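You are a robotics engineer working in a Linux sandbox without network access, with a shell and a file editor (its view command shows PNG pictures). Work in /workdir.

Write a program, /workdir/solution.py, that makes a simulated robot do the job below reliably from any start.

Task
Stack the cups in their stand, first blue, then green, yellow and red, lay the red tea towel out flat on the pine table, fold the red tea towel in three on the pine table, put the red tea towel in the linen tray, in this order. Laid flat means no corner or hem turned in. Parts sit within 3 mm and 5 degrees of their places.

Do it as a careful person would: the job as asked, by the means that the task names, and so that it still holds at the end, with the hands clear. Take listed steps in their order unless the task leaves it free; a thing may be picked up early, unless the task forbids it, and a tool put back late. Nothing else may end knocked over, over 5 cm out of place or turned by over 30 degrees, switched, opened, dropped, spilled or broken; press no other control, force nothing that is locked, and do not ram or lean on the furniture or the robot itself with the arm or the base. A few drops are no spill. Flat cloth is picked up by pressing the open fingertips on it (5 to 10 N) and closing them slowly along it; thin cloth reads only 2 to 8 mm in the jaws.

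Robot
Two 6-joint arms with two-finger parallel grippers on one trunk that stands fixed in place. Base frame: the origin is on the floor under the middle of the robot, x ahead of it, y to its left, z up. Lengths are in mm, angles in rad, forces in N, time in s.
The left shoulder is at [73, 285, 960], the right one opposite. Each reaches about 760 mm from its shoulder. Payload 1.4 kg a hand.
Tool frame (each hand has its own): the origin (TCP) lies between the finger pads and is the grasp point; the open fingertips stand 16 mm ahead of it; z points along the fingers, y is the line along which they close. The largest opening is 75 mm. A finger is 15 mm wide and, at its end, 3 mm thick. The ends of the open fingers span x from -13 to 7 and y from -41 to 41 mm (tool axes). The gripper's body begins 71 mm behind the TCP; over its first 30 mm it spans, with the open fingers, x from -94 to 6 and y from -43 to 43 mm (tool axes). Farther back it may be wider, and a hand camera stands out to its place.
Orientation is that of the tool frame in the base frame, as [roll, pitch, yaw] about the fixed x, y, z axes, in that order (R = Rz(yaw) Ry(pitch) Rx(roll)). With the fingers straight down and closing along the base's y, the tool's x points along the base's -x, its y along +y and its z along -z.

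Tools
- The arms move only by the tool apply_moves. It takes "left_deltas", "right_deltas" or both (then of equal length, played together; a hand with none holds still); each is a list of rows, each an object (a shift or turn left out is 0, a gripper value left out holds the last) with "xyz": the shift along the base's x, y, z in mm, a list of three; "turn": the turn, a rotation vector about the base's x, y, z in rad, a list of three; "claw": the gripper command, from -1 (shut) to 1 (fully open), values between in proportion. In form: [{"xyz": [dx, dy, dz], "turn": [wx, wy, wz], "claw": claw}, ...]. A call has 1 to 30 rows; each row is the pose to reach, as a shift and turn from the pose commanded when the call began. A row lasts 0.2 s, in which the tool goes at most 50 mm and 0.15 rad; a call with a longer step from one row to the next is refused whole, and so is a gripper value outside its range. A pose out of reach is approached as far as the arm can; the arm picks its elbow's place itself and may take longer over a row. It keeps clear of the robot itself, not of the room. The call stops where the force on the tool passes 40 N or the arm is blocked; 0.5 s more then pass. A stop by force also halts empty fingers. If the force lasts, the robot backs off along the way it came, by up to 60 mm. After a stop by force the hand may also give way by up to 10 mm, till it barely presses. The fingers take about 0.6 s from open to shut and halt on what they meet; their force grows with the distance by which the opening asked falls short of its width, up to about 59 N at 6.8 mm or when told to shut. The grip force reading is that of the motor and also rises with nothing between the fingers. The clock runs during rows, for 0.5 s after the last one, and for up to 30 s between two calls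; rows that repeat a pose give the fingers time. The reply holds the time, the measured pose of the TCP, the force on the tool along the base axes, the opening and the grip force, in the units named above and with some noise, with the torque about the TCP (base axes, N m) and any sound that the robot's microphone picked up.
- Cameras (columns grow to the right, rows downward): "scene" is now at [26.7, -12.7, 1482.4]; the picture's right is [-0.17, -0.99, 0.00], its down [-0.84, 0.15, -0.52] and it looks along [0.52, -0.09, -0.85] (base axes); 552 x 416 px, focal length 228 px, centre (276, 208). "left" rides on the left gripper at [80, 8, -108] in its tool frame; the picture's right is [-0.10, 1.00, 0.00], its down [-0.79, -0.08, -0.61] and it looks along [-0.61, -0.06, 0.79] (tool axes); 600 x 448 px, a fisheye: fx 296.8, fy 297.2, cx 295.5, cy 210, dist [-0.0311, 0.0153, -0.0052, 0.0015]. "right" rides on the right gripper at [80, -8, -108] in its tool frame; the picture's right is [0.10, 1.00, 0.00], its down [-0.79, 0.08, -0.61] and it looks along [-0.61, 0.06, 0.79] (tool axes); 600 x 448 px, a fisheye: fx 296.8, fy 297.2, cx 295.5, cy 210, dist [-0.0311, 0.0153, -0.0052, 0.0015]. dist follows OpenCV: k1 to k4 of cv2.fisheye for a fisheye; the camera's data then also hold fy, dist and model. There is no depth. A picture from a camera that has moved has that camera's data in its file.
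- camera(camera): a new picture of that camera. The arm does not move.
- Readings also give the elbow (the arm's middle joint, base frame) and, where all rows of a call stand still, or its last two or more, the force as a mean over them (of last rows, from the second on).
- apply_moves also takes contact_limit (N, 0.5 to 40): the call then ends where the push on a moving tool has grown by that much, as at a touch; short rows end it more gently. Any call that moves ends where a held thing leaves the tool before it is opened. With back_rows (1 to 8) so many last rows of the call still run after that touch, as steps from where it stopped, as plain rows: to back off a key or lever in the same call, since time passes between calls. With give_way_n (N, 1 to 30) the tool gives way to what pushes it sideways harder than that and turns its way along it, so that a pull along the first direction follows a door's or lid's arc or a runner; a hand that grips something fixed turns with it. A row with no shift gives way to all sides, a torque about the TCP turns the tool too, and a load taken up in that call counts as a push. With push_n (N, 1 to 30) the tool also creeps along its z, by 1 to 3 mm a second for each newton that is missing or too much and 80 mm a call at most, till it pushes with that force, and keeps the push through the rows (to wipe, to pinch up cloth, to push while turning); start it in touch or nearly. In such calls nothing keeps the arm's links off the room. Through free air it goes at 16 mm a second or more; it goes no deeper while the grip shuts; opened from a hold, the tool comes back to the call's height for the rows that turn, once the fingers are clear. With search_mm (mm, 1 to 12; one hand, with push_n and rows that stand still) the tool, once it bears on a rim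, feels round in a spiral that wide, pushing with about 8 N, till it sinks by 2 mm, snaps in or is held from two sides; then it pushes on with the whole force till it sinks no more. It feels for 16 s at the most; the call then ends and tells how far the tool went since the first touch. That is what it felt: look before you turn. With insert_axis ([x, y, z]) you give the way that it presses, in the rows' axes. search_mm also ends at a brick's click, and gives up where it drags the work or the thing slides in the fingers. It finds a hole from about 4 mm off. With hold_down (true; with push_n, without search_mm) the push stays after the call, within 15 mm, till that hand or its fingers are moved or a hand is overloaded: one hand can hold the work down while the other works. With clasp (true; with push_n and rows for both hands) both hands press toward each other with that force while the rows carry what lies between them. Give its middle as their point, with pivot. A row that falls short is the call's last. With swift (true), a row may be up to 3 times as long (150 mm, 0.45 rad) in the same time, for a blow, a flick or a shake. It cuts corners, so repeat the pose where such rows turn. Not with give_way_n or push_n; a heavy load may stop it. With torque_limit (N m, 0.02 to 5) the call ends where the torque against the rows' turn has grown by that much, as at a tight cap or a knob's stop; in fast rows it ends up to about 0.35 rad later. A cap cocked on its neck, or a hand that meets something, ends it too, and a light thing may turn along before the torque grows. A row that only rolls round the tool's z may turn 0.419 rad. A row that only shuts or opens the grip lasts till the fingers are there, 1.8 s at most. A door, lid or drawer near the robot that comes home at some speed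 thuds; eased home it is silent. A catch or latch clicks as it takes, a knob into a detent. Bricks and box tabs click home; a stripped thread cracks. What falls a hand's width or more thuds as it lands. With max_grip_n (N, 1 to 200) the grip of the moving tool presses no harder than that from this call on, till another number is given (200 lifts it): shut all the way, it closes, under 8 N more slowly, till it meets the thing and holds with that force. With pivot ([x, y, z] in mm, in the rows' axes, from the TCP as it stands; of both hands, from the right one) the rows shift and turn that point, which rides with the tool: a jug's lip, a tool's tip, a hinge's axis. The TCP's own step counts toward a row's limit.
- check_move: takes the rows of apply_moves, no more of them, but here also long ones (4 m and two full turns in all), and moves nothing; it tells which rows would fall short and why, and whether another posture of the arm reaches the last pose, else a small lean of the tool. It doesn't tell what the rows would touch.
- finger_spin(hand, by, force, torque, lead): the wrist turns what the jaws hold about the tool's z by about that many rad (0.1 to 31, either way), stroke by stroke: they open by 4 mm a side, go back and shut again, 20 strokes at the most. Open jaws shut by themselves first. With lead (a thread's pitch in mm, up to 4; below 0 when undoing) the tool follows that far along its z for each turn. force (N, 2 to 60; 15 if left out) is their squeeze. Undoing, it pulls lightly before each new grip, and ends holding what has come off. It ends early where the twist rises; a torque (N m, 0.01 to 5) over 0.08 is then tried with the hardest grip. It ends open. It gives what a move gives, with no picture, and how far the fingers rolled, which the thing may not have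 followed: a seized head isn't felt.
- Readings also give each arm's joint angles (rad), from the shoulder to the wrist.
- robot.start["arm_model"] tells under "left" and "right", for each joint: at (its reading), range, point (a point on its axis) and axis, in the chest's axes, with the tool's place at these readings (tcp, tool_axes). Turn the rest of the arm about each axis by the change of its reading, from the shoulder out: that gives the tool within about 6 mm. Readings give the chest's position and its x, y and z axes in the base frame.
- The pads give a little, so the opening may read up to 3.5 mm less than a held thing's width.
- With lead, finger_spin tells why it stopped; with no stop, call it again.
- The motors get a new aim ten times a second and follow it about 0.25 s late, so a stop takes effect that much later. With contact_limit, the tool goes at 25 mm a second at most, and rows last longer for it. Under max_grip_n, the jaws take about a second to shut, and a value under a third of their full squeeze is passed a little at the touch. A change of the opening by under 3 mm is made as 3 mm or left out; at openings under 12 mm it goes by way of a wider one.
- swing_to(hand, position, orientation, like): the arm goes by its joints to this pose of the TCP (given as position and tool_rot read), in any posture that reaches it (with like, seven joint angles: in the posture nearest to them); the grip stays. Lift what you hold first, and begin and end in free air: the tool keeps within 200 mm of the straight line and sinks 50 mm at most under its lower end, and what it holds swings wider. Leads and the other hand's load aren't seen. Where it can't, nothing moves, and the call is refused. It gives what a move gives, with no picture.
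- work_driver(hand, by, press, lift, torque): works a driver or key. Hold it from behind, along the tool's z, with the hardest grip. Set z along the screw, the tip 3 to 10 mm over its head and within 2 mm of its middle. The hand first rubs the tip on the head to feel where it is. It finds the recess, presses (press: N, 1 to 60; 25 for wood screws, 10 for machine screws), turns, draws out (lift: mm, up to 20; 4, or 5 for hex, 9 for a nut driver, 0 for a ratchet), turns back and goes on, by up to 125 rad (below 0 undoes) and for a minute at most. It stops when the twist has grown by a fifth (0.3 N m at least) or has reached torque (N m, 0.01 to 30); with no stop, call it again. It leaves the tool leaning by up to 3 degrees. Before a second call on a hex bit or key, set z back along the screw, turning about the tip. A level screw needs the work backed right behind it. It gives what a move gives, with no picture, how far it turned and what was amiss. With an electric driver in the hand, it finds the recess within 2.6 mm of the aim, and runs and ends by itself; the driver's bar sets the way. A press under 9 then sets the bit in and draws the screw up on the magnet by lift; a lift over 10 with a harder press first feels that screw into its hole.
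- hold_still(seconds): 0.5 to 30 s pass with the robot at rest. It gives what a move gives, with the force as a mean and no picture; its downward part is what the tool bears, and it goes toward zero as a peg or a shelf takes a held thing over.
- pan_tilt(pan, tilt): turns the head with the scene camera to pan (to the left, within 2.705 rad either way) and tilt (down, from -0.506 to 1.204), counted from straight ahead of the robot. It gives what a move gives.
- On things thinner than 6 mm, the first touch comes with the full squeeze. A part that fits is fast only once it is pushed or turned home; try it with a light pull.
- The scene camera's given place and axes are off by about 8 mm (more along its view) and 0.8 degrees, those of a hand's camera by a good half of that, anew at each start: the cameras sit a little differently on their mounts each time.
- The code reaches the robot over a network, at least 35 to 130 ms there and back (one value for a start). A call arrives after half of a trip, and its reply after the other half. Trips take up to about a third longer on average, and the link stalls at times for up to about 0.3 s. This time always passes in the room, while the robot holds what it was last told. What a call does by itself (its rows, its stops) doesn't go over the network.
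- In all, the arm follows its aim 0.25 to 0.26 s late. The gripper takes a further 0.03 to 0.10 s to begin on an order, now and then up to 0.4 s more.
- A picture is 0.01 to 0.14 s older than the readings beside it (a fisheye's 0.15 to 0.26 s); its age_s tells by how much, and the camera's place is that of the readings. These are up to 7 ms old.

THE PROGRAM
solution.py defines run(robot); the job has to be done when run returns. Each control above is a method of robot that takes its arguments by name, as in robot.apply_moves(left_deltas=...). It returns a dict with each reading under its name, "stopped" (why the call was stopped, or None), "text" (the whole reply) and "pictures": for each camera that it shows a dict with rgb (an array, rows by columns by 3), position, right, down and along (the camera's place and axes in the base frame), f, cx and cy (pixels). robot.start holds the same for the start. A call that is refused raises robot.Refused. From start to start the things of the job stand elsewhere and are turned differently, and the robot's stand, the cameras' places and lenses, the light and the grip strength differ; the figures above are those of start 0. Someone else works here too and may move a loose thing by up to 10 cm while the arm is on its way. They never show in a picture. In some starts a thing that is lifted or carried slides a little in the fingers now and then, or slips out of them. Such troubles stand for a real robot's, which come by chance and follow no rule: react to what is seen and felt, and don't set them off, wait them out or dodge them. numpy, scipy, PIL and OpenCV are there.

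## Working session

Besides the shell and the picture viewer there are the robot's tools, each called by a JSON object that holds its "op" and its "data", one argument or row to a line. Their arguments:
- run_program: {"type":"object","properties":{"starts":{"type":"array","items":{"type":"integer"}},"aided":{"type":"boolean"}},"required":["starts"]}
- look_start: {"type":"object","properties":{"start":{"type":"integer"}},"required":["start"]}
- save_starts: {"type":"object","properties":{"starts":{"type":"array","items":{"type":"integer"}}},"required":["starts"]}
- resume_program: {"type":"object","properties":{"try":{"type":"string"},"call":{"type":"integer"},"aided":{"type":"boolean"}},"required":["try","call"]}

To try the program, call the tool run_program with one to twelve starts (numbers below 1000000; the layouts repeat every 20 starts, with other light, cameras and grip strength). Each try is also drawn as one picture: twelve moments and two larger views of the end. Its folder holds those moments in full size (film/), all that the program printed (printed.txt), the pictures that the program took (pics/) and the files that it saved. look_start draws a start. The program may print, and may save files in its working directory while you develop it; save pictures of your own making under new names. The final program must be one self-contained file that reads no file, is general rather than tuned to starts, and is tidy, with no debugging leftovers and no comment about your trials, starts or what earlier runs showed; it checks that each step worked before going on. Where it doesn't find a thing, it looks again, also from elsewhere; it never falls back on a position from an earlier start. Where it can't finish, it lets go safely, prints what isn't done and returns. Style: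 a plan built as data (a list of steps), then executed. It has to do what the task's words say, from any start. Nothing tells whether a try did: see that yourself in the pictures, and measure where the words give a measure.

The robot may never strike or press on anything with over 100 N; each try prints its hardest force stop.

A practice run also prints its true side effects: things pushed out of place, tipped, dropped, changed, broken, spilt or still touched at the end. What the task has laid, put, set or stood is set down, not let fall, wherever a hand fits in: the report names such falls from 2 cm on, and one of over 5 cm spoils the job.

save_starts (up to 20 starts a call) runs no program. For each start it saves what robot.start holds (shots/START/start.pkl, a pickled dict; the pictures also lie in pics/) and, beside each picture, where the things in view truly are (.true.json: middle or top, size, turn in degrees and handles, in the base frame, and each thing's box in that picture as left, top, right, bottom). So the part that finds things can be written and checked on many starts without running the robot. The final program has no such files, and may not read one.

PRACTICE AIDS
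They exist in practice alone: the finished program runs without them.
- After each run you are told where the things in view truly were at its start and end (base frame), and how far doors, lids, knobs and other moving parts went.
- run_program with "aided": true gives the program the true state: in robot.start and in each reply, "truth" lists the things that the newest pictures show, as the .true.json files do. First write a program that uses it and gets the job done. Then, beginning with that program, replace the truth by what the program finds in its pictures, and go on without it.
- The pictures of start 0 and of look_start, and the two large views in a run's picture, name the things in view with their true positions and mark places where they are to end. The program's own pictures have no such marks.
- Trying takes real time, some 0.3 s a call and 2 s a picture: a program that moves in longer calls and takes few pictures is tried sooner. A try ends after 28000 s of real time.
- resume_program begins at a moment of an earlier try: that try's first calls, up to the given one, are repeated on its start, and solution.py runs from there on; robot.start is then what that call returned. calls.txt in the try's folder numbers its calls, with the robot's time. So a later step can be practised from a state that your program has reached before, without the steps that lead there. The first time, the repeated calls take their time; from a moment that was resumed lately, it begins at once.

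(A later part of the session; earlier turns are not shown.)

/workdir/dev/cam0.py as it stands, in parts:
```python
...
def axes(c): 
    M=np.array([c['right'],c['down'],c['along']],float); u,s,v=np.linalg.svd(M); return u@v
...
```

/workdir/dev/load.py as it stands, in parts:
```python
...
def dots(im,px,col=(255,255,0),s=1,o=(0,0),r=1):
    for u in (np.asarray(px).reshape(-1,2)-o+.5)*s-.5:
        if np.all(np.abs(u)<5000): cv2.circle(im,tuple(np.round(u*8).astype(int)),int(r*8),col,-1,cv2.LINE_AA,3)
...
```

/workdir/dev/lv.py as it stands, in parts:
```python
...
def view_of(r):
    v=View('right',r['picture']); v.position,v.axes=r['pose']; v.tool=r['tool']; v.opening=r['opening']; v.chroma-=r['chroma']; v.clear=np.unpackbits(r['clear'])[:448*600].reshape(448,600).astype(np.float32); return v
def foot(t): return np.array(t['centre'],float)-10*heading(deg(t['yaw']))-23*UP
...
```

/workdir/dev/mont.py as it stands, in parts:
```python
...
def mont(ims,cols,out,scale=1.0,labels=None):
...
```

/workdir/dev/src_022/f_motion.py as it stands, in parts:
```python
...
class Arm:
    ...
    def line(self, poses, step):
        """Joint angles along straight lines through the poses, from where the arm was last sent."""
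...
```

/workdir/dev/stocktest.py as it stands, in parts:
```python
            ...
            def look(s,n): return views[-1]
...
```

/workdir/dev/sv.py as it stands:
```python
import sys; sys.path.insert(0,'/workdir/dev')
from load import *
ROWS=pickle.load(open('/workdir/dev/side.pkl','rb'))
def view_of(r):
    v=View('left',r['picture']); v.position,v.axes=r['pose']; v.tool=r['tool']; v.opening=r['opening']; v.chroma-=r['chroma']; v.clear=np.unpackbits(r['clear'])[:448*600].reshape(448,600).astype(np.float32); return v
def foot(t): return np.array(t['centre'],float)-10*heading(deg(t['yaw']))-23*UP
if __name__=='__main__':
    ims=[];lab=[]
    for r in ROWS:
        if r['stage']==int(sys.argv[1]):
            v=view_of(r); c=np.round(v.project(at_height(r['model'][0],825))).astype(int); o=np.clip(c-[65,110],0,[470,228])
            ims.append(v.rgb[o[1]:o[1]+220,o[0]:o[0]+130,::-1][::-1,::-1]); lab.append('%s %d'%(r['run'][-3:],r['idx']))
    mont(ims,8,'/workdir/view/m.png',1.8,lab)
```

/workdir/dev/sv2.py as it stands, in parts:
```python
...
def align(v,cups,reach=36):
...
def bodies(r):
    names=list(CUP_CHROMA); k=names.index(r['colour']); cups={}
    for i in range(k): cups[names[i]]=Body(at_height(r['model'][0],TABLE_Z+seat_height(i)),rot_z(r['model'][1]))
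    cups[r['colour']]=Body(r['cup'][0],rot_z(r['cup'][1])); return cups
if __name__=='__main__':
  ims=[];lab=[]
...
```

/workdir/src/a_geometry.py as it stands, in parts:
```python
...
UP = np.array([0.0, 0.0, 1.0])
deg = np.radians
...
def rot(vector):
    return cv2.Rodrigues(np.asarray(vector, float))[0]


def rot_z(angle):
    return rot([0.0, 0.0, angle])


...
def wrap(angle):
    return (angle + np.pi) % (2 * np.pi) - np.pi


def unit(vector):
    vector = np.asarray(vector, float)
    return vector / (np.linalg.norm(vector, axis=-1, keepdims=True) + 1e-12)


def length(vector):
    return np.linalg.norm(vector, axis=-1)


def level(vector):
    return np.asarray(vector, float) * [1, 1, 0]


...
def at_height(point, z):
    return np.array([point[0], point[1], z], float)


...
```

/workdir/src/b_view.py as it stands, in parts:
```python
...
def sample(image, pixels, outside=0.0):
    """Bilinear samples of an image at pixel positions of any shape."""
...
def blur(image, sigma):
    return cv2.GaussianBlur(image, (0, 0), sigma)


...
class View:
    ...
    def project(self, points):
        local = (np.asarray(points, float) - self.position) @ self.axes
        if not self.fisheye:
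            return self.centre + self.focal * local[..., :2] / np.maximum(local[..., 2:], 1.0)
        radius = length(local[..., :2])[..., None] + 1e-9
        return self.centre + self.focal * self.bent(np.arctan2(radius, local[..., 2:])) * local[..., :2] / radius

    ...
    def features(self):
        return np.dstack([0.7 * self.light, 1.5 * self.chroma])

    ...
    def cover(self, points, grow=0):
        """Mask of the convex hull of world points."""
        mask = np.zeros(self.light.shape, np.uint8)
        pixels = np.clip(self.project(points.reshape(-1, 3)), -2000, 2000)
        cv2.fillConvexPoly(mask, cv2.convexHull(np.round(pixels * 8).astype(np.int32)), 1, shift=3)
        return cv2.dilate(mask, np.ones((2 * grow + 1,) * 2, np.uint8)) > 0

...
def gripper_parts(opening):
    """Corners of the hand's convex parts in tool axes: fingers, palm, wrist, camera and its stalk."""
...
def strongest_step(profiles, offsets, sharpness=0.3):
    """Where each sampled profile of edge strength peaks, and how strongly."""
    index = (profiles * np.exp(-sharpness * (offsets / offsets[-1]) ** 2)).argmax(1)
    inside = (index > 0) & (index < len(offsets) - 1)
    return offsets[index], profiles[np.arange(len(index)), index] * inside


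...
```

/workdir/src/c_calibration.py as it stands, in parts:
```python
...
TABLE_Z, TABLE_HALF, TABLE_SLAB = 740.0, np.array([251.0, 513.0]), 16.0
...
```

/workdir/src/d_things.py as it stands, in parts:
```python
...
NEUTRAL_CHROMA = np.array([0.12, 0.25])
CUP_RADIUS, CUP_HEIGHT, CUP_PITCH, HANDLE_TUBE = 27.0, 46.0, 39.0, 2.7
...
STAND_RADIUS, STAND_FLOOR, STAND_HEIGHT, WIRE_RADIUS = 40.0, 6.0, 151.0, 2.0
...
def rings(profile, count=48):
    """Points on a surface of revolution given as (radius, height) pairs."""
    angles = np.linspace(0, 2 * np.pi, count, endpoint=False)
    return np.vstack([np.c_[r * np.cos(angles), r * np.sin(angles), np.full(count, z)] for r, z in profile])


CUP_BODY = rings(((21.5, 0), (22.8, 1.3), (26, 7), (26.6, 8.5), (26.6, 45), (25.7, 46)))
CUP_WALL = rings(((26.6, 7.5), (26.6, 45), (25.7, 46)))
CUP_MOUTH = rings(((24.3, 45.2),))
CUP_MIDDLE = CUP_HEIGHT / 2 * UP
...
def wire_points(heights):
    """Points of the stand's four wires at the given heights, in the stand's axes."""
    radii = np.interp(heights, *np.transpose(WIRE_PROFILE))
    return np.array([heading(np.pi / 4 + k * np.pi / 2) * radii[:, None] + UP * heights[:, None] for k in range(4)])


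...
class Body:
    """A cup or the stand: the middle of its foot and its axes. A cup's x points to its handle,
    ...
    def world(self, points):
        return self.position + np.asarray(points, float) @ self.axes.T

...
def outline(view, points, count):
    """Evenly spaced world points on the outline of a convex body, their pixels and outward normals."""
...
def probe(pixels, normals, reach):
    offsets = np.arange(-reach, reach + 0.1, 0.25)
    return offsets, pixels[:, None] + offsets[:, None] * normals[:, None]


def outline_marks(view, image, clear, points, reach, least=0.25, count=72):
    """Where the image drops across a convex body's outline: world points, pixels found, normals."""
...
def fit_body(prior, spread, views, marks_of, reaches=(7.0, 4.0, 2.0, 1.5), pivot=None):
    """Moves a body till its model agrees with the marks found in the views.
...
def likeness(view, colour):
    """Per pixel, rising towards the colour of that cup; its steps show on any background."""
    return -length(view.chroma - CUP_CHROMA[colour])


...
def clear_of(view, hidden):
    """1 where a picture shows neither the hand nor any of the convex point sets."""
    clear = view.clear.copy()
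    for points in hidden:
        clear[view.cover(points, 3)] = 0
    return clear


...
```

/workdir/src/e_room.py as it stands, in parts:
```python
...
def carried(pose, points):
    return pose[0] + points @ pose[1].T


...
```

View /workdir/view/m.png

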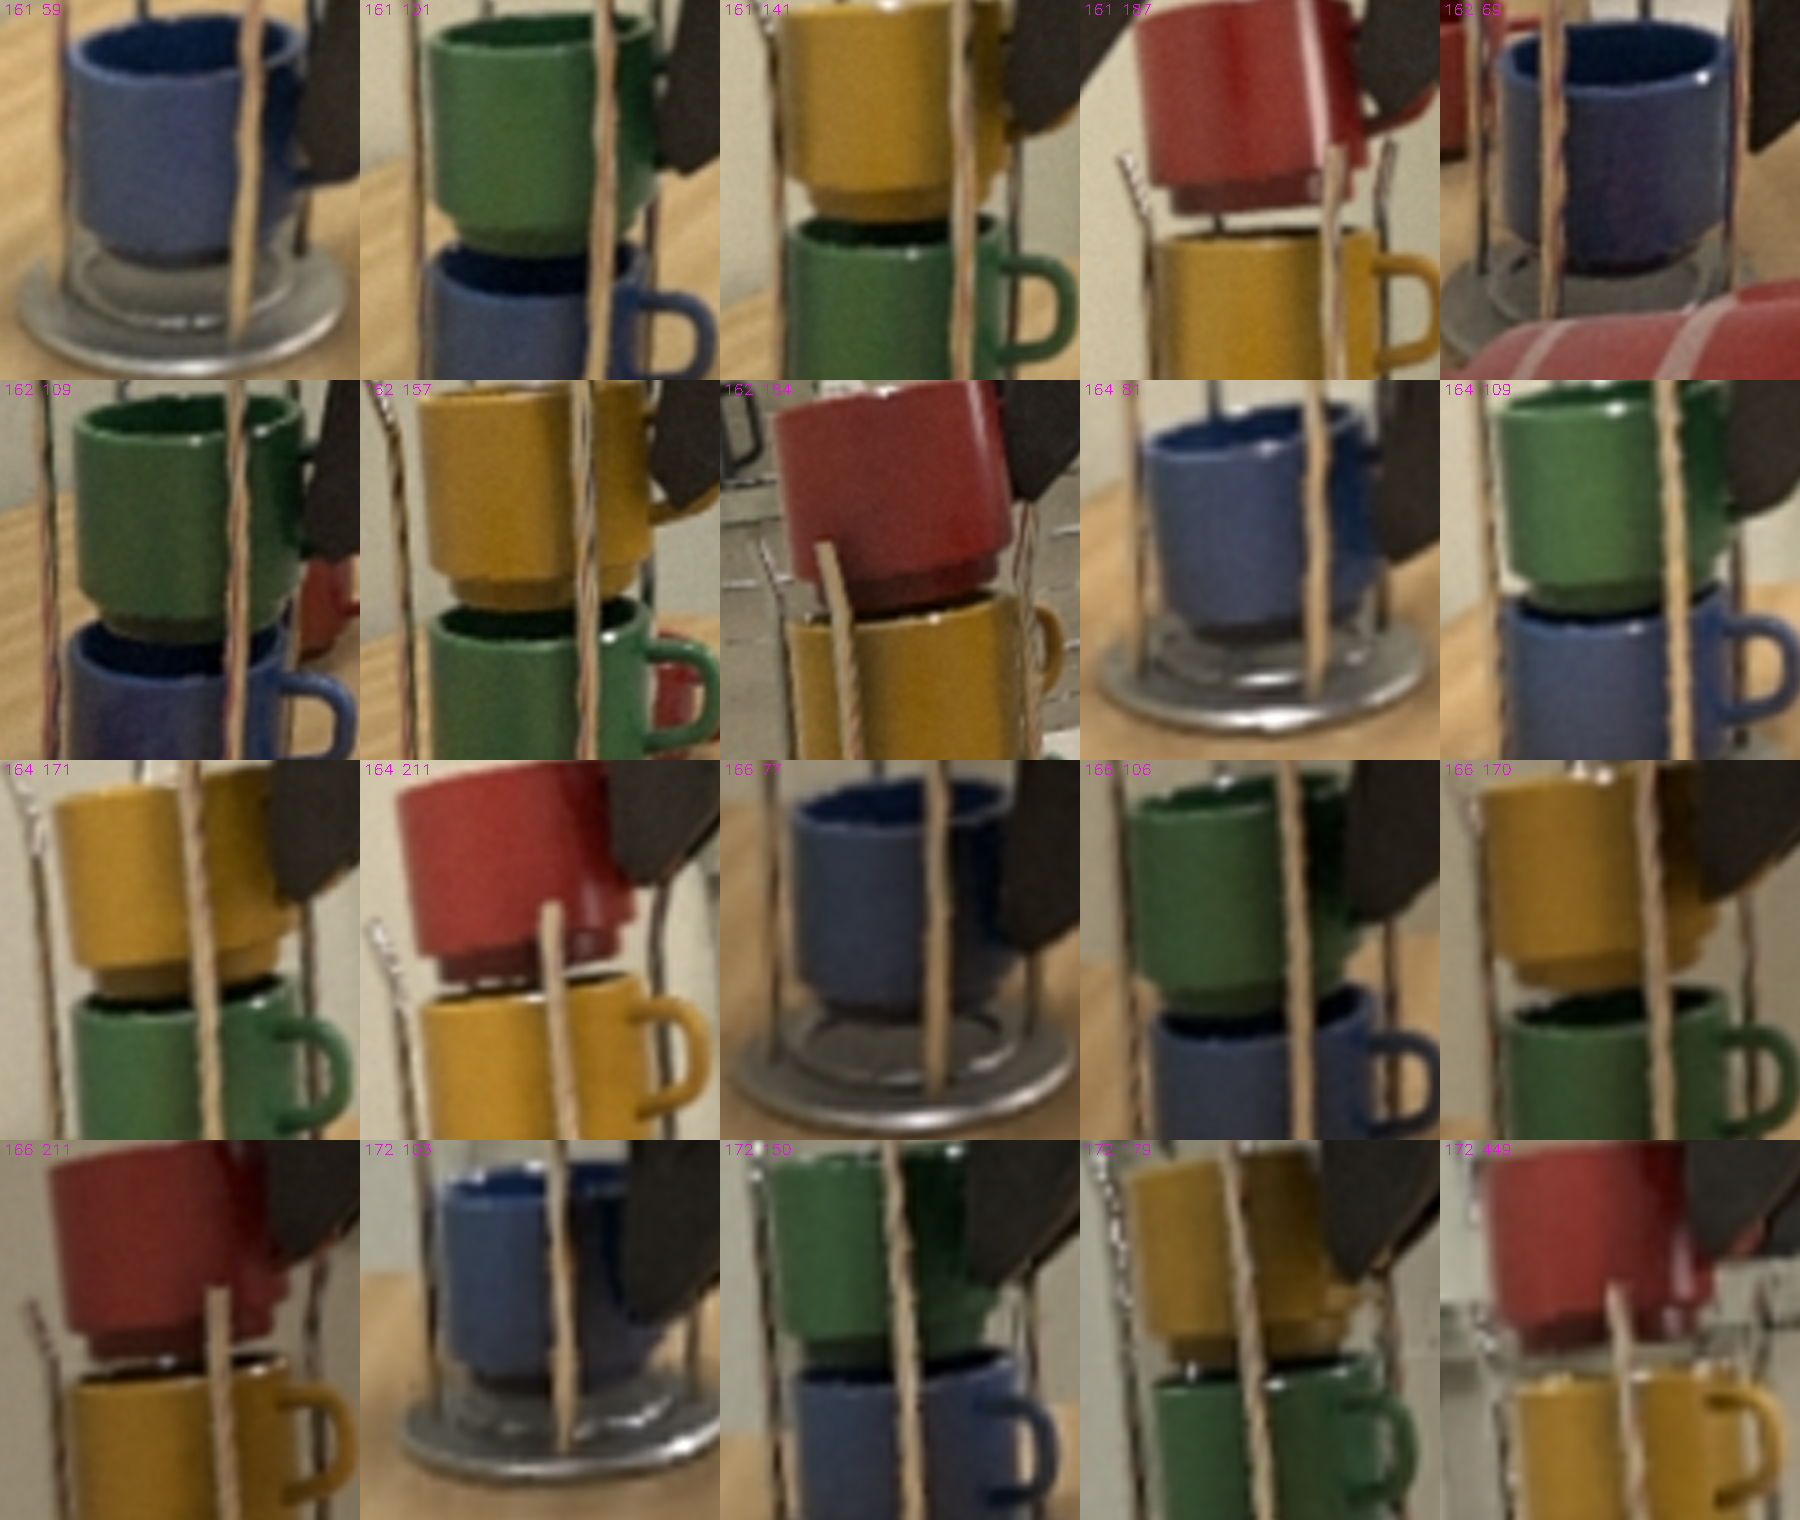

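```bash
cd /workdir; cat > dev/sv3.py <<'E'
from sv2 import *
def prep(r):
    v=view_of(r); cups=bodies(r); align(v,cups)
    if r['stage']<4: v.clear=clear_of(v,[carried(r['right'][0],p) for p in gripper_parts(r['right'][1])[:5]])
    return v,cups
def edge_img(v,name,cup,kind):
    if kind=='like': return likeness(v,name)
    f=v.features(); m=v.cover(cup.world(CUP_WALL))&(v.clear>0)
    if kind=='feat': return -length(f-np.median(f[m],0)).astype(np.float32)
    if kind=='lin':
        f=blur(v.rgb.astype(np.float32),.6)/np.median(v.rgb[m].astype(np.float32).mean(1)); return -0.5*length(f-np.median(f[m],0)).astype(np.float32)
def fit(v,name,cup,shape,hidden,pivot,kind,tilt=.03):
    im=edge_img(v,name,cup,kind); clear=clear_of(v,hidden)
    def marks(view,b,reach): return outline_marks(view,im,clear,b.world(shape),reach,.1,96)
    return fit_body(cup,np.r_[4,4,4,tilt,tilt,1e-4],[v],marks,(5.,3.,2.,2.),pivot)
if __name__=='__main__':
  for kind in('like','feat','lin'):
    E={}
    for r in ROWS:
        if r['stage'] not in(1,4) or r['colour']=='blue': continue
        v,cups=prep(r); names=list(cups); up,lo=cups[names[-1]],cups[names[-2]]
        ray=unit(level(lo.position-v.position)); aside=np.cross(ray,UP); aside*=np.sign(aside@up.axes[:,0])
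        U=fit(v,names[-1],up,CUP_BODY if r['stage']==1 else CUP_WALL,[],8*UP,kind); L=fit(v,names[-2],lo,CUP_WALL,[U.world(CUP_MIDDLE+.8*(CUP_BODY-CUP_MIDDLE))],CUP_HEIGHT*UP,kind)
        def lat(p): q=p-v.position; return q@aside/(q@ray)*length(level(lo.position-v.position))
        est=lat(U.world(8*UP))-lat(L.world(CUP_HEIGHT*UP)); P=r['pile']; k=len(names)-1
        if len(P)<=k: continue
        true=(foot(P[k])-foot(P[k-1]))@aside; dz=U.position[2]-L.position[2]-(P[k]['centre'][2]-P[k-1]['centre'][2])
        E.setdefault(r['stage'],[]).append((est-true,dz))
        if len(sys.argv)>1 and kind==sys.argv[1]: print(r['run'],r['idx'],r['stage'],r['colour'],'est %.1f true %.1f dz %.1f'%(est,true,dz),'m %.2f %.2f'%(U.match,L.match),P[k]['tilt'])
    for s,e in E.items(): print(kind,s,np.mean(e,0),np.std(e,0),np.abs(e).max(0))
E
cd dev; python3 sv3.py like
```

```text
040_start161 101 1 green est 1.3 true 0.1 dz 1.8 m 0.80 0.60 1
040_start161 109 4 green est -0.9 true 0.1 dz 0.9 m 0.39 0.67 0
040_start161 141 1 yellow est 3.2 true 0.9 dz 1.2 m 0.71 0.88 1
040_start161 150 4 yellow est 3.2 true 0.8 dz 1.4 m 0.86 0.88 0
040_start161 187 1 red est -3.0 true -1.2 dz 1.6 m 0.96 0.90 2
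040_start161 196 4 red est -1.4 true 0.1 dz 1.1 m 0.97 0.87 0
040_start162 109 1 green est 1.9 true 3.4 dz 8.3 m 0.45 0.64 1
040_start162 119 4 green est 1.4 true 1.0 dz 8.2 m 0.43 0.67 0
040_start162 157 1 yellow est -0.5 true 1.4 dz 0.8 m 0.84 0.90 1
040_start162 166 4 yellow est -0.9 true 0.0 dz 0.9 m 0.58 0.90 0
040_start162 184 1 red est 2.5 true 1.4 dz 3.5 m 0.79 0.92 1
040_start162 194 4 red est 2.0 true 1.0 dz 7.9 m 0.35 0.96 0
040_start164 109 1 green est 2.3 true 1.7 dz 1.4 m 0.82 0.82 1
040_start164 117 4 green est -1.5 true -0.8 dz -0.3 m 0.95 0.82 0
040_start164 171 1 yellow est 1.2 true 1.0 dz 8.4 m 0.62 0.83 3
040_start164 179 4 yellow est -0.4 true -0.6 dz 1.7 m 0.95 0.90 0
040_start164 211 1 red est 0.6 true 0.6 dz 2.3 m 0.93 0.94 2
040_start164 219 4 red est -0.8 true -0.7 dz 1.3 m 0.97 0.97 0
040_start166 106 1 green est -3.6 true -2.5 dz 4.3 m 0.51 0.73 1
040_start166 114 4 green est 0.5 true -0.7 dz -1.0 m 0.94 0.71 0
040_start166 170 1 yellow est -2.3 true -1.7 dz 2.5 m 0.91 0.92 2
040_start166 180 4 yellow est 1.0 true 0.4 dz 1.5 m 0.94 0.94 0
040_start166 211 1 red est 1.5 true 1.0 dz 3.2 m 0.96 0.91 2
040_start166 221 4 red est -0.5 true -1.1 dz 1.9 m 0.98 0.97 0
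040_start172 150 1 green est -1.9 true -3.0 dz 3.3 m 0.82 0.72 2
040_start172 160 4 green est 2.3 true 1.5 dz 1.1 m 0.94 0.74 0
040_start172 179 1 yellow est 0.4 true -1.0 dz 3.5 m 0.80 0.86 2
040_start172 189 4 yellow est -0.3 true -0.1 dz -0.1 m 0.97 0.90 0
040_start172 449 1 red est -2.2 true -2.8 dz 3.4 m 0.96 0.96 1
040_start172 459 4 red est -0.6 true 0.6 dz 0.4 m 0.94 0.94 9
like 1 [0.13 3.31] [1.22 2.22] [2.28 8.45]
like 4 [0.12 1.79] [1.02 2.57] [2.32 8.17]
feat 1 [0.32 1.59] [1.27 2.15] [2.3  4.44]
feat 4 [-0.07  1.77] [1.08 4.19] [ 2.78 13.86]
lin 1 [0.45 0.85] [2.63 1.92] [6.41 3.62]
lin 4 [-0.34  1.25] [0.69 1.9 ] [1.32 6.16]
```

```bash
cd /workdir; cat > dev/sv4.py <<'E'
from sv3 import *
def rgb_of(ch): return unit(np.exp([ch[0]+ch[1],ch[1],0]))
def glaze(v,name,cup,gamma):
    f=blur((v.rgb.astype(np.float32)/255)**gamma,.5); m=v.cover(cup.world(CUP_WALL))&(v.clear>0)
    g=np.median(f[m],0); n=rgb_of(NEUTRAL_CHROMA+r_tint[0])**gamma; n=unit(n); w=g-(g@n)*n
    return (f@w/(g@w)).astype(np.float32)
r_tint=[0]
def profile(v,im,cup,z0,z1,us):
    ray=unit(level(cup.position-v.position)); aside=np.cross(ray,UP); aside*=np.sign(aside@cup.axes[:,0])
    P=cup.position+us[:,None,None]*aside+np.linspace(z0,z1,12)[None,:,None]*UP
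    return v.look(im,P).mean(1),v.look(v.clear,P).min(1)
if __name__=='__main__':
  ims=[];lab=[]; us=np.arange(-40,40.1,.25)
  for r in ROWS:
    if r['stage']!=int(sys.argv[1]) or r['colour']=='blue': continue
    v,cups=prep(r); names=list(cups); r_tint[0]=r['chroma']; im=np.full((220,321,3),255,np.uint8); k=len(names)-1
    for u in(-26.6,26.6): cv2.line(im,(int((u+40)*4),0),(int((u+40)*4),220),(200,200,200))
    for name,z in((names[-1],(12,30)),(names[-2],(20,38))):
        p,c=profile(v,glaze(v,name,cups[name],1.),cups[name],*z,us)
        cv2.polylines(im,[np.c_[np.arange(321),180-100*p].astype(np.int32)],False,dict(blue=(255,0,0),green=(0,160,0),yellow=(0,180,220),red=(0,0,255))[name])
    ray=unit(level(cups['blue'].position-v.position)); aside=np.cross(ray,UP); aside*=np.sign(aside@cups['blue'].axes[:,0])
    ims.append(im); lab.append('%s %d %.1f'%(r['run'][-3:],r['idx'],(foot(r['pile'][k])-foot(r['pile'][k-1]))@aside))
  mont(ims,5,'/workdir/view/m.png',1.15,lab)
E
cd dev; python3 sv4.py 1
```

```text
(no output)
```

View /workdir/view/m.png

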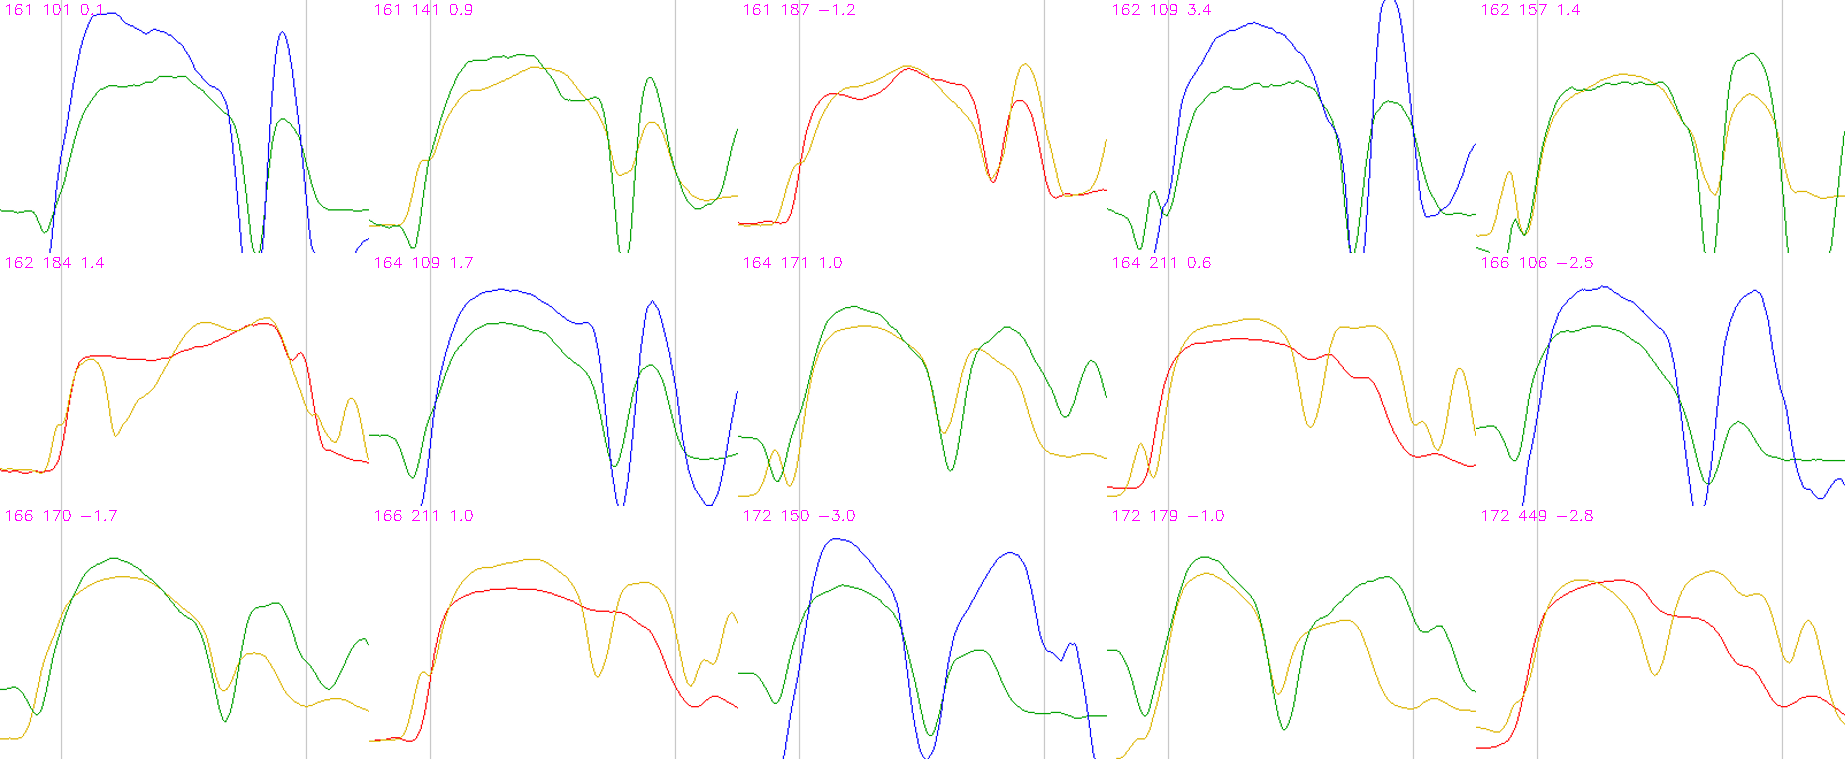

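```bash
cd /workdir; cat > dev/sv5.py <<'E'
from sv4 import *
def ridge_img(v,sig):
    f=np.dstack([v.light,.5*v.chroma[...,0],.5*v.chroma[...,1]]); return f
def wires(v,stand,cups,zs=np.arange(14,150,3.)):
    mid=stand.world(75*UP); ray=unit(mid-v.position); aside=unit(np.cross(ray,UP)); d=length(mid-v.position); px=d/v.focal[0]
    shifts=np.arange(-5,5.1,.25); rolls=deg(np.arange(-2.5,2.6,.25)); yaws=deg(np.arange(-9,9.1,1.5))
    S=np.zeros((len(yaws),len(rolls),len(shifts))); f=ridge_img(v,0); us=np.arange(-9,9.1,.25); w=WIRE_RADIUS+1.2*px
    hid=clear_of(v,[c.world(CUP_BODY) for c in cups.values()])
    for i,y in enumerate(yaws):
        P=stand.world(wire_points(zs)@rot_z(y).T); near=(P-stand.position)@level(ray)<0; P=P.reshape(-1,3); near=near.ravel()
        ok=np.where(near,v.look(v.clear,P),v.look(hid,P))>.99
        Q=P[:,None]+us[:,None]*aside
        c=np.mean([v.look(f,Q+s*aside) for s in(-1.2,0,1.2)],0); l=v.look(f,Q-w*aside); r_=v.look(f,Q+w*aside)
        sc=np.clip(length(c-(l+r_)/2)-.5*length(l-r_),-.1,.35)*ok[:,None]
        for j,ro in enumerate(rolls):
            off=shifts[None]+(ro*(P[:,2]-mid[2]))[:,None]; idx=np.clip(np.round((off+9)*4).astype(int),0,len(us)-1)
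            S[i,j]=np.take_along_axis(sc,idx,1).mean(0)
    W=np.exp((S-S.max())/.002); W/=W.sum()
    return (W.sum((0,1))@shifts,W.sum((0,2))@rolls,W.sum((1,2))@yaws,S.max()),aside,mid
if __name__=='__main__':
  ims=[];lab=[];E={}
  for r in ROWS:
    if r['stage'] not in(1,4): continue
    v,cups=prep(r); names=list(cups); k=len(names)-1; stand=Body(at_height(r['model'][0],TABLE_Z),rot_z(r['model'][1]))
    (sh,ro,y,sc),aside,mid=wires(v,stand,cups)
    ty=np.degrees(wrap(4*(deg(r['stand']['yaw'])-r['model'][1]))/4)
    out=[]
    for kind in('like','lin'):
        U=fit(v,names[-1],cups[names[-1]],CUP_BODY if r['stage']==1 else CUP_WALL,[],CUP_MIDDLE,kind,.02)
        p=U.world(CUP_MIDDLE); ray=unit(level(mid-v.position)); q=p-v.position; q=v.position+q*length(level(mid-v.position))/(q@ray)
        est=(q-mid)@aside-sh-ro*(p[2]-mid[2]); true=(foot(r['pile'][k])-r['stand']['centre'])@aside; out.append(est-true); E.setdefault((kind,r['stage']),[]).append(est-true)
    print(r['run'],r['idx'],r['stage'],r['colour'],'sh %.1f roll %.2f yaw %.1f (%.1f) sc %.3f'%(sh,np.degrees(ro),np.degrees(y),ty,sc),'true %.1f'%true,np.round(out,1))
  for k,e in E.items(): print(k,np.mean(e),np.std(e))
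E
cd dev; python3 sv5.py
```

```text
040_start161 59 1 blue sh 1.3 roll 0.16 yaw 3.0 (3.0) sc 0.116 true -0.2 [-1.5 -4. ]
040_start161 67 4 blue sh -0.0 roll 0.29 yaw 3.0 (3.0) sc 0.134 true -0.2 [1.4 2.5]
040_start161 101 1 green sh -0.0 roll 0.16 yaw 1.6 (2.0) sc 0.122 true 0.3 [ 0.2 -6.2]
040_start161 109 4 green sh 0.3 roll 0.33 yaw 1.7 (2.0) sc 0.108 true -0.6 [-1.7 -3. ]
040_start161 141 1 yellow sh 1.7 roll -0.21 yaw -1.1 (2.0) sc 0.076 true -0.6 [-1.1 -1.9]
040_start161 150 4 yellow sh 1.6 roll 0.14 yaw 2.0 (2.0) sc 0.076 true -0.7 [ 1.9 -2.6]
040_start161 187 1 red sh 1.0 roll 0.00 yaw 1.8 (2.0) sc 0.071 true -1.9 [-0.1  0. ]
040_start161 196 4 red sh 2.4 roll -0.35 yaw -4.0 (2.0) sc 0.072 true -0.6 [-2.4 -2.9]
040_start162 69 1 blue sh -4.9 roll 0.84 yaw 3.6 (4.0) sc 0.078 true 2.3 [1.4 2.2]
040_start162 77 4 blue sh -1.6 roll 0.87 yaw 4.4 (4.0) sc 0.096 true 1.3 [2.3 3. ]
040_start162 109 1 green sh -0.8 roll -1.12 yaw -0.0 (0.0) sc 0.175 true 3.2 [ 0.5 -0.7]
040_start162 119 4 green sh -0.5 roll -1.18 yaw -2.8 (-2.0) sc 0.186 true 1.8 [ 0.4 -0.5]
040_start162 157 1 yellow sh -2.2 roll -1.13 yaw -2.7 (-2.0) sc 0.169 true 3.1 [-1. -1.]
040_start162 166 4 yellow sh -0.4 roll -1.16 yaw -2.8 (-2.0) sc 0.169 true 2.3 [-0.7 -0.5]
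040_start162 184 1 red sh 2.1 roll -0.90 yaw -7.1 (-2.0) sc 0.113 true 3.5 [-1.6 -1.8]
040_start162 194 4 red sh 2.3 roll -0.84 yaw -8.2 (-2.0) sc 0.105 true 3.0 [-2.3 -2. ]
040_start164 81 1 blue sh 1.3 roll -0.42 yaw 1.5 (1.0) sc 0.121 true -0.3 [ 0.3 -4.7]
040_start164 89 4 blue sh 1.3 roll -0.19 yaw 1.5 (1.0) sc 0.148 true -0.7 [ 0.5 -2.2]
040_start164 109 1 green sh 0.9 roll -0.30 yaw 2.2 (1.0) sc 0.102 true 1.0 [ 0.8 -0. ]
040_start164 117 4 green sh 2.3 roll -0.43 yaw 2.0 (1.0) sc 0.114 true -1.9 [-1.  -2.1]
040_start164 171 1 yellow sh 1.0 roll -0.92 yaw -2.1 (-2.0) sc 0.151 true 1.7 [-0.1 -1.1]
040_start164 179 4 yellow sh -0.0 roll -0.90 yaw -1.6 (-2.0) sc 0.152 true -0.0 [-0.1  0.3]
040_start164 211 1 red sh -0.1 roll -1.17 yaw -3.1 (-2.0) sc 0.152 true 0.6 [ 0.  -0.3]
040_start164 219 4 red sh 0.9 roll -0.89 yaw -3.6 (-2.0) sc 0.148 true -0.7 [-1.1 -1.2]
040_start166 77 1 blue sh 3.8 roll 0.94 yaw 1.6 (1.0) sc 0.108 true 0.1 [1.1 0.6]
040_start166 86 4 blue sh -0.8 roll 0.89 yaw 1.5 (1.0) sc 0.094 true -0.3 [1.9 0.1]
040_start166 106 1 green sh 0.3 roll 0.25 yaw -0.1 (1.0) sc 0.084 true -2.9 [-0.7  0.6]
040_start166 114 4 green sh 0.2 roll 0.42 yaw 1.0 (1.0) sc 0.076 true -2.1 [0.6 0.1]
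040_start166 170 1 yellow sh 0.4 roll 0.30 yaw 0.3 (1.0) sc 0.084 true -3.9 [-0.6  0.2]
040_start166 180 4 yellow sh 0.6 roll 0.56 yaw -0.1 (1.0) sc 0.075 true -1.8 [-0.1 -0.5]
040_start166 211 1 red sh 2.6 roll 0.27 yaw 0.2 (1.0) sc 0.101 true -0.8 [-0.  -0.5]
040_start166 221 4 red sh 1.8 roll 0.57 yaw -0.1 (1.0) sc 0.091 true -2.9 [-0.5 -0.6]
040_start172 103 1 blue sh 5.0 roll 0.93 yaw 3.1 (2.0) sc 0.077 true -1.5 [ 0.9 -3.8]
040_start172 113 4 blue sh -0.6 roll 0.17 yaw 2.3 (2.0) sc 0.118 true 0.4 [-0.8  0.4]
040_start172 150 1 green sh 0.4 roll 0.37 yaw 0.0 (1.0) sc 0.092 true -2.4 [0.8 1.2]
040_start172 160 4 green sh 0.2 roll 0.74 yaw -2.8 (-3.0) sc 0.103 true 0.7 [0.2 0.2]
040_start172 179 1 yellow sh -1.5 roll -0.28 yaw -2.4 (-3.0) sc 0.097 true -0.3 [2.6 2.3]
040_start172 189 4 yellow sh -1.5 roll 0.02 yaw -1.6 (-3.0) sc 0.095 true -0.4 [1.2 1.4]
040_start172 449 1 red sh -0.4 roll -0.66 yaw -9.0 (-11.0) sc 0.113 true -3.2 [1.9 0.8]
040_start172 459 4 red sh -0.9 roll -0.61 yaw -9.0 (-11.0) sc 0.111 true -1.0 [1.1 1.2]
('like', 1) 0.18927034568959797 1.0707599478919305
('lin', 1) -0.9025827667480464 2.2061153672231204
('like', 4) 0.03388812386272109 1.345788624463475
('lin', 4) -0.4526958072365005 1.6586674368933294
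```

```bash
cd /workdir; cat > dev/sv6.py <<'E'
from sv5 import *
import os
FOOT=rings(((21.6,0),(22.9,1.3),(22.9,7.5)))
def rectify(v,stand,cups):
    (sh,ro,y,sc),aside,mid=wires(v,stand,cups); ray=unit(mid-v.position)
    R=rot(ro*np.sign(np.cross(ray,aside)[2])*ray/np.hypot(*ray[:2])); v.axes=R@v.axes; v.position=v.position-sh*aside
    return Body(stand.position,stand.axes@rot_z(y)),sc
def wire_mask(v,stand,cup,grow):
    m=np.zeros(v.light.shape,np.uint8); hid=v.cover(cup.world(CUP_BODY)); 
    for w in wire_points(np.array([6.,135,151])):
        P=stand.world(w); size=v.focal[0]/length(P[1]-v.position); near=(P[1]-stand.position)[:2]@(stand.position-v.position)[:2]<0
        t=np.zeros_like(m); px=v.project(np.vstack([np.linspace(P[0],P[1],8),P[2:]]))
        cv2.polylines(t,[np.round(px*8).astype(np.int32)],False,1,max(1,int(round(4*size+grow))),shift=3); m|=t&(near|~hid)
    return m>0
def sharp_marks(v,img,clear,pts,reach,count,polar=None):
    found,pixels,normals=outline(v,pts,count); offsets,probes=probe(pixels,normals,reach); w=.7*normals[:,None]
    d=length(sample(img,probes-w)-sample(img,probes+w))
    ok=(sample(clear,probes-w)>.5)&(sample(clear,probes+w)>.5)
    off,st=strongest_step(d*ok,offsets,.7); idx=np.round((off-offsets[0])*4).astype(int); 
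    good=ndimage.minimum_filter1d(ok,3,1)[np.arange(len(idx)),idx]
    keep=(st>.08)&good
    return found[keep],(pixels+off[:,None]*normals)[keep],normals[keep],(sample(clear,pixels)>.5).sum()
def fit2(v,name,cup,stand,held,gamma,grow,tilt):
    f=blur((v.rgb.astype(np.float32)/255)**gamma,.45); f/=np.percentile(f[v.cover(cup.world(CUP_BODY),6)],90)
    clear=(v.clear*~wire_mask(v,stand,cup,grow)).astype(np.float32)
    def marks(view,b,reach):
        parts=[sharp_marks(v,f,clear,b.world(CUP_WALL),reach,90)]
        if held: parts.append(sharp_marks(v,f,clear*~v.cover(b.world(CUP_WALL)),b.world(FOOT),reach,70))
        if unit(view.position-b.world(CUP_HEIGHT*UP))[2]>.15: parts.append(sharp_marks(v,f,clear,b.world(CUP_MOUTH),reach,50))
        return [np.vstack(p) for p in list(zip(*parts))[:3]]+[sum(p[3] for p in parts)]
    return fit_body(cup,np.r_[3,3,3,tilt,tilt,1e-4],[v],marks,(3.,2.,2.),CUP_MIDDLE)
if __name__=='__main__':
  E={};ims=[];lab=[]
  for r in ROWS:
    if r['stage'] not in(1,4): continue
    v,cups=prep(r); names=list(cups); k=len(names)-1; stand=Body(at_height(r['model'][0],TABLE_Z),rot_z(r['model'][1])); cup=cups[names[-1]]
    stand,sc=rectify(v,stand,cups); mid=stand.world(75*UP); ray=unit(level(mid-v.position)); aside=np.cross(ray,UP)
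    c0=fit(v,names[-1],cup,CUP_BODY if r['stage']==1 else CUP_WALL,[],CUP_MIDDLE,'like',.005); out=[]
    for kind in(None,(1,0,.01),(1,1,.01),(2.2,0,.01),(1,-1,.01),(1,0,.03),(.5,0,.01)):
        U=fit2(v,names[-1],c0,stand,r['stage']==1,*kind) if kind else c0
        q=U.world(CUP_MIDDLE)-v.position; est=q@aside*length(level(mid-v.position))/(q@ray); true=(foot(r['pile'][k])-r['stand']['centre'])@aside; out.append(est-true); E.setdefault((kind,r['stage']),[]).append(est-true)
        if kind==(1,0,.01) and r['stage']==int(sys.argv[1]):
            px=v.project(cup.position); s=length(cup.position-v.position)/297*4.2; M=np.array([[-s,0,180+s*px[0]],[0,-s,260+s*px[1]]]); im=cv2.warpAffine(v.rgb[...,::-1].copy(),M,(360,380),flags=cv2.INTER_CUBIC)
            T=lambda p:p@M[:,:2].T+M[:,2]
            dots(im,T(outline(v,U.world(CUP_WALL),40)[1]),(255,255,255)); dots(im,T(outline(v,U.world(FOOT),30)[1]),(255,255,0)); dots(im,T(v.project(stand.world(wire_points(np.arange(151,0,-8.))))),(255,0,255)); ims.append(im); lab.append('%s %d %.1f'%(r['run'][-3:],r['idx'],est-true))
    print(r['run'],r['idx'],r['stage'],r['colour'],'true %.1f'%true,np.round(out,1),'%.2f'%U.match)
  for k,e in E.items(): print(k,'%.2f %.2f'%(np.mean(e),np.std(e)))
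  mont(ims,5,'/workdir/view/m.png',1,lab)
E
cd dev; python3 sv6.py 1 | tail -56 | cut -c8-
```

```text
rt161 59 1 blue true -0.2 [-1.5  0.4 -0.6  0.3  0.4  0.6  0.2] 0.82
rt161 67 4 blue true -0.2 [1.4 0.3 0.4 0.2 0.3 0.3 0.5] 0.36
rt161 101 1 green true 0.3 [ 0.1  0.3  0.2 -0.2  0.2  0.3  0.2] 0.84
rt161 109 4 green true -0.6 [-1.7 -1.9 -2.  -1.9 -1.8 -2.  -1.9] 0.84
rt161 141 1 yellow true -0.6 [0.9 0.4 0.4 2.8 0.3 0.5 0.6] 0.72
rt161 150 4 yellow true -0.7 [2.  0.8 0.9 0.5 0.8 0.9 0.7] 0.76
rt161 187 1 red true -1.9 [ 0.  -0.2 -0.2 -0.1 -0.2 -0.4 -0.3] 0.90
rt161 196 4 red true -0.6 [-2.5 -2.8 -2.8 -2.8 -2.9 -2.8 -2.8] 0.86
rt162 69 1 blue true 2.3 [-7.7 -7.  -7.  -7.  -6.9 -6.9 -7.2] 0.38
rt162 77 4 blue true 1.3 [2.2 1.5 1.4 1.7 1.5 1.6 1.5] 0.39
rt162 109 1 green true 3.2 [-0.1 -1.  -1.2 -0.9 -1.1 -1.1 -0.8] 0.75
rt162 119 4 green true 1.8 [ 0.4 -0.9 -0.9 -0.9 -0.9 -0.9 -0.8] 0.92
rt162 157 1 yellow true 3.1 [-0.9 -1.3 -1.3 -1.6 -1.4 -1.5 -1.3] 0.80
rt162 166 4 yellow true 2.3 [-0.6 -1.6 -1.6 -1.8 -1.6 -1.6 -1.5] 0.35
rt162 184 1 red true 3.5 [-1.4 -2.  -1.9 -2.  -1.9 -1.9 -1.9] 0.91
rt162 194 4 red true 3.0 [-2.3 -2.1 -2.1 -2.  -2.  -2.1 -2.1] 0.45
rt164 81 1 blue true -0.3 [0.4 1.7 1.7 1.5 1.3 1.5 1.7] 0.46
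rt164 89 4 blue true -0.7 [0.6 2.2 2.2 2.6 1.7 2.2 2.6] 0.18
rt164 109 1 green true 1.0 [ 0.9 -0.6 -0.6 -0.6 -0.5 -0.5 -0.4] 0.74
rt164 117 4 green true -1.9 [-0.8 -1.  -1.  -0.8 -0.9 -1.  -1. ] 0.88
rt164 171 1 yellow true 1.7 [-0.2 -1.6 -1.7 -1.5 -1.6 -1.5 -1.4] 0.47
rt164 179 4 yellow true -0.0 [-0.1 -0.5 -0.5 -0.6 -0.5 -0.5 -0.5] 0.95
rt164 211 1 red true 0.6 [ 0.  -0.8 -0.8 -0.7 -0.8 -0.9 -0.9] 0.91
rt164 219 4 red true -0.7 [-1.1 -1.2 -1.2 -1.3 -1.2 -1.2 -1.3] 0.93
rt166 77 1 blue true 0.1 [ 1.2  0.1  0.1 -0.   0.  -0.   0.2] 0.93
rt166 86 4 blue true -0.3 [1.9 0.1 0.1 0.2 0.1 0.  0.1] 0.47
rt166 106 1 green true -2.9 [-0.8 -0.3 -0.3 -0.1 -0.1 -0.3 -0.2] 0.90
rt166 114 4 green true -2.2 [0.5 0.6 0.6 0.7 0.6 0.5 0.5] 0.84
rt166 170 1 yellow true -3.9 [-0.4  0.2  0.2  0.4  0.2  0.1  0.2] 0.79
rt166 180 4 yellow true -1.8 [-0.1  0.1  0.1  0.4 -0.  -0.2 -0.2] 0.77
rt166 211 1 red true -0.8 [-0.  -0.7 -0.7 -0.9 -0.7 -0.7 -0.6] 0.86
rt166 221 4 red true -2.9 [-0.6 -0.8 -0.9 -0.9 -0.8 -0.8 -0.9] 0.90
rt172 103 1 blue true -1.5 [1.  3.2 3.2 3.1 0.5 3.2 3.1] 0.58
rt172 113 4 blue true 0.4 [-0.9 -0.4 -0.4 -0.2 -0.2 -0.3 -0.4] 0.41
rt172 150 1 green true -2.4 [ 0.6 -0.  -0.  -0.4  0.4 -0.2  0.9] 0.66
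rt172 160 4 green true 0.7 [ 0.1 -0.1 -0.1 -0.2 -0.  -0.   0. ] 0.79
rt172 179 1 yellow true -0.3 [2.5 2.  2.1 1.6 2.  2.1 2.2] 0.91
rt172 189 4 yellow true -0.4 [1.1 0.7 0.8 0.5 0.1 0.8 0.8] 0.85
rt172 449 1 red true -3.2 [1.8 0.7 0.7 0.1 0.6 0.7 1. ] 0.95
rt172 459 4 red true -1.0 [1.2 1.1 1.2 0.7 1.1 1.  1.1] 0.85
1) -0.18 1.97
 0.01), 1) -0.33 1.95
 0.01), 1) -0.39 1.94
0, 0.01), 1) -0.31 2.02
, 0.01), 1) -0.45 1.76
 0.03), 1) -0.34 1.93
0, 0.01), 1) -0.24 1.99
4) 0.03 1.32
 0.01), 4) -0.29 1.25
 0.01), 4) -0.29 1.26
0, 0.01), 4) -0.30 1.29
, 0.01), 4) -0.33 1.17
 0.03), 4) -0.31 1.26
0, 0.01), 4) -0.29 1.30
```

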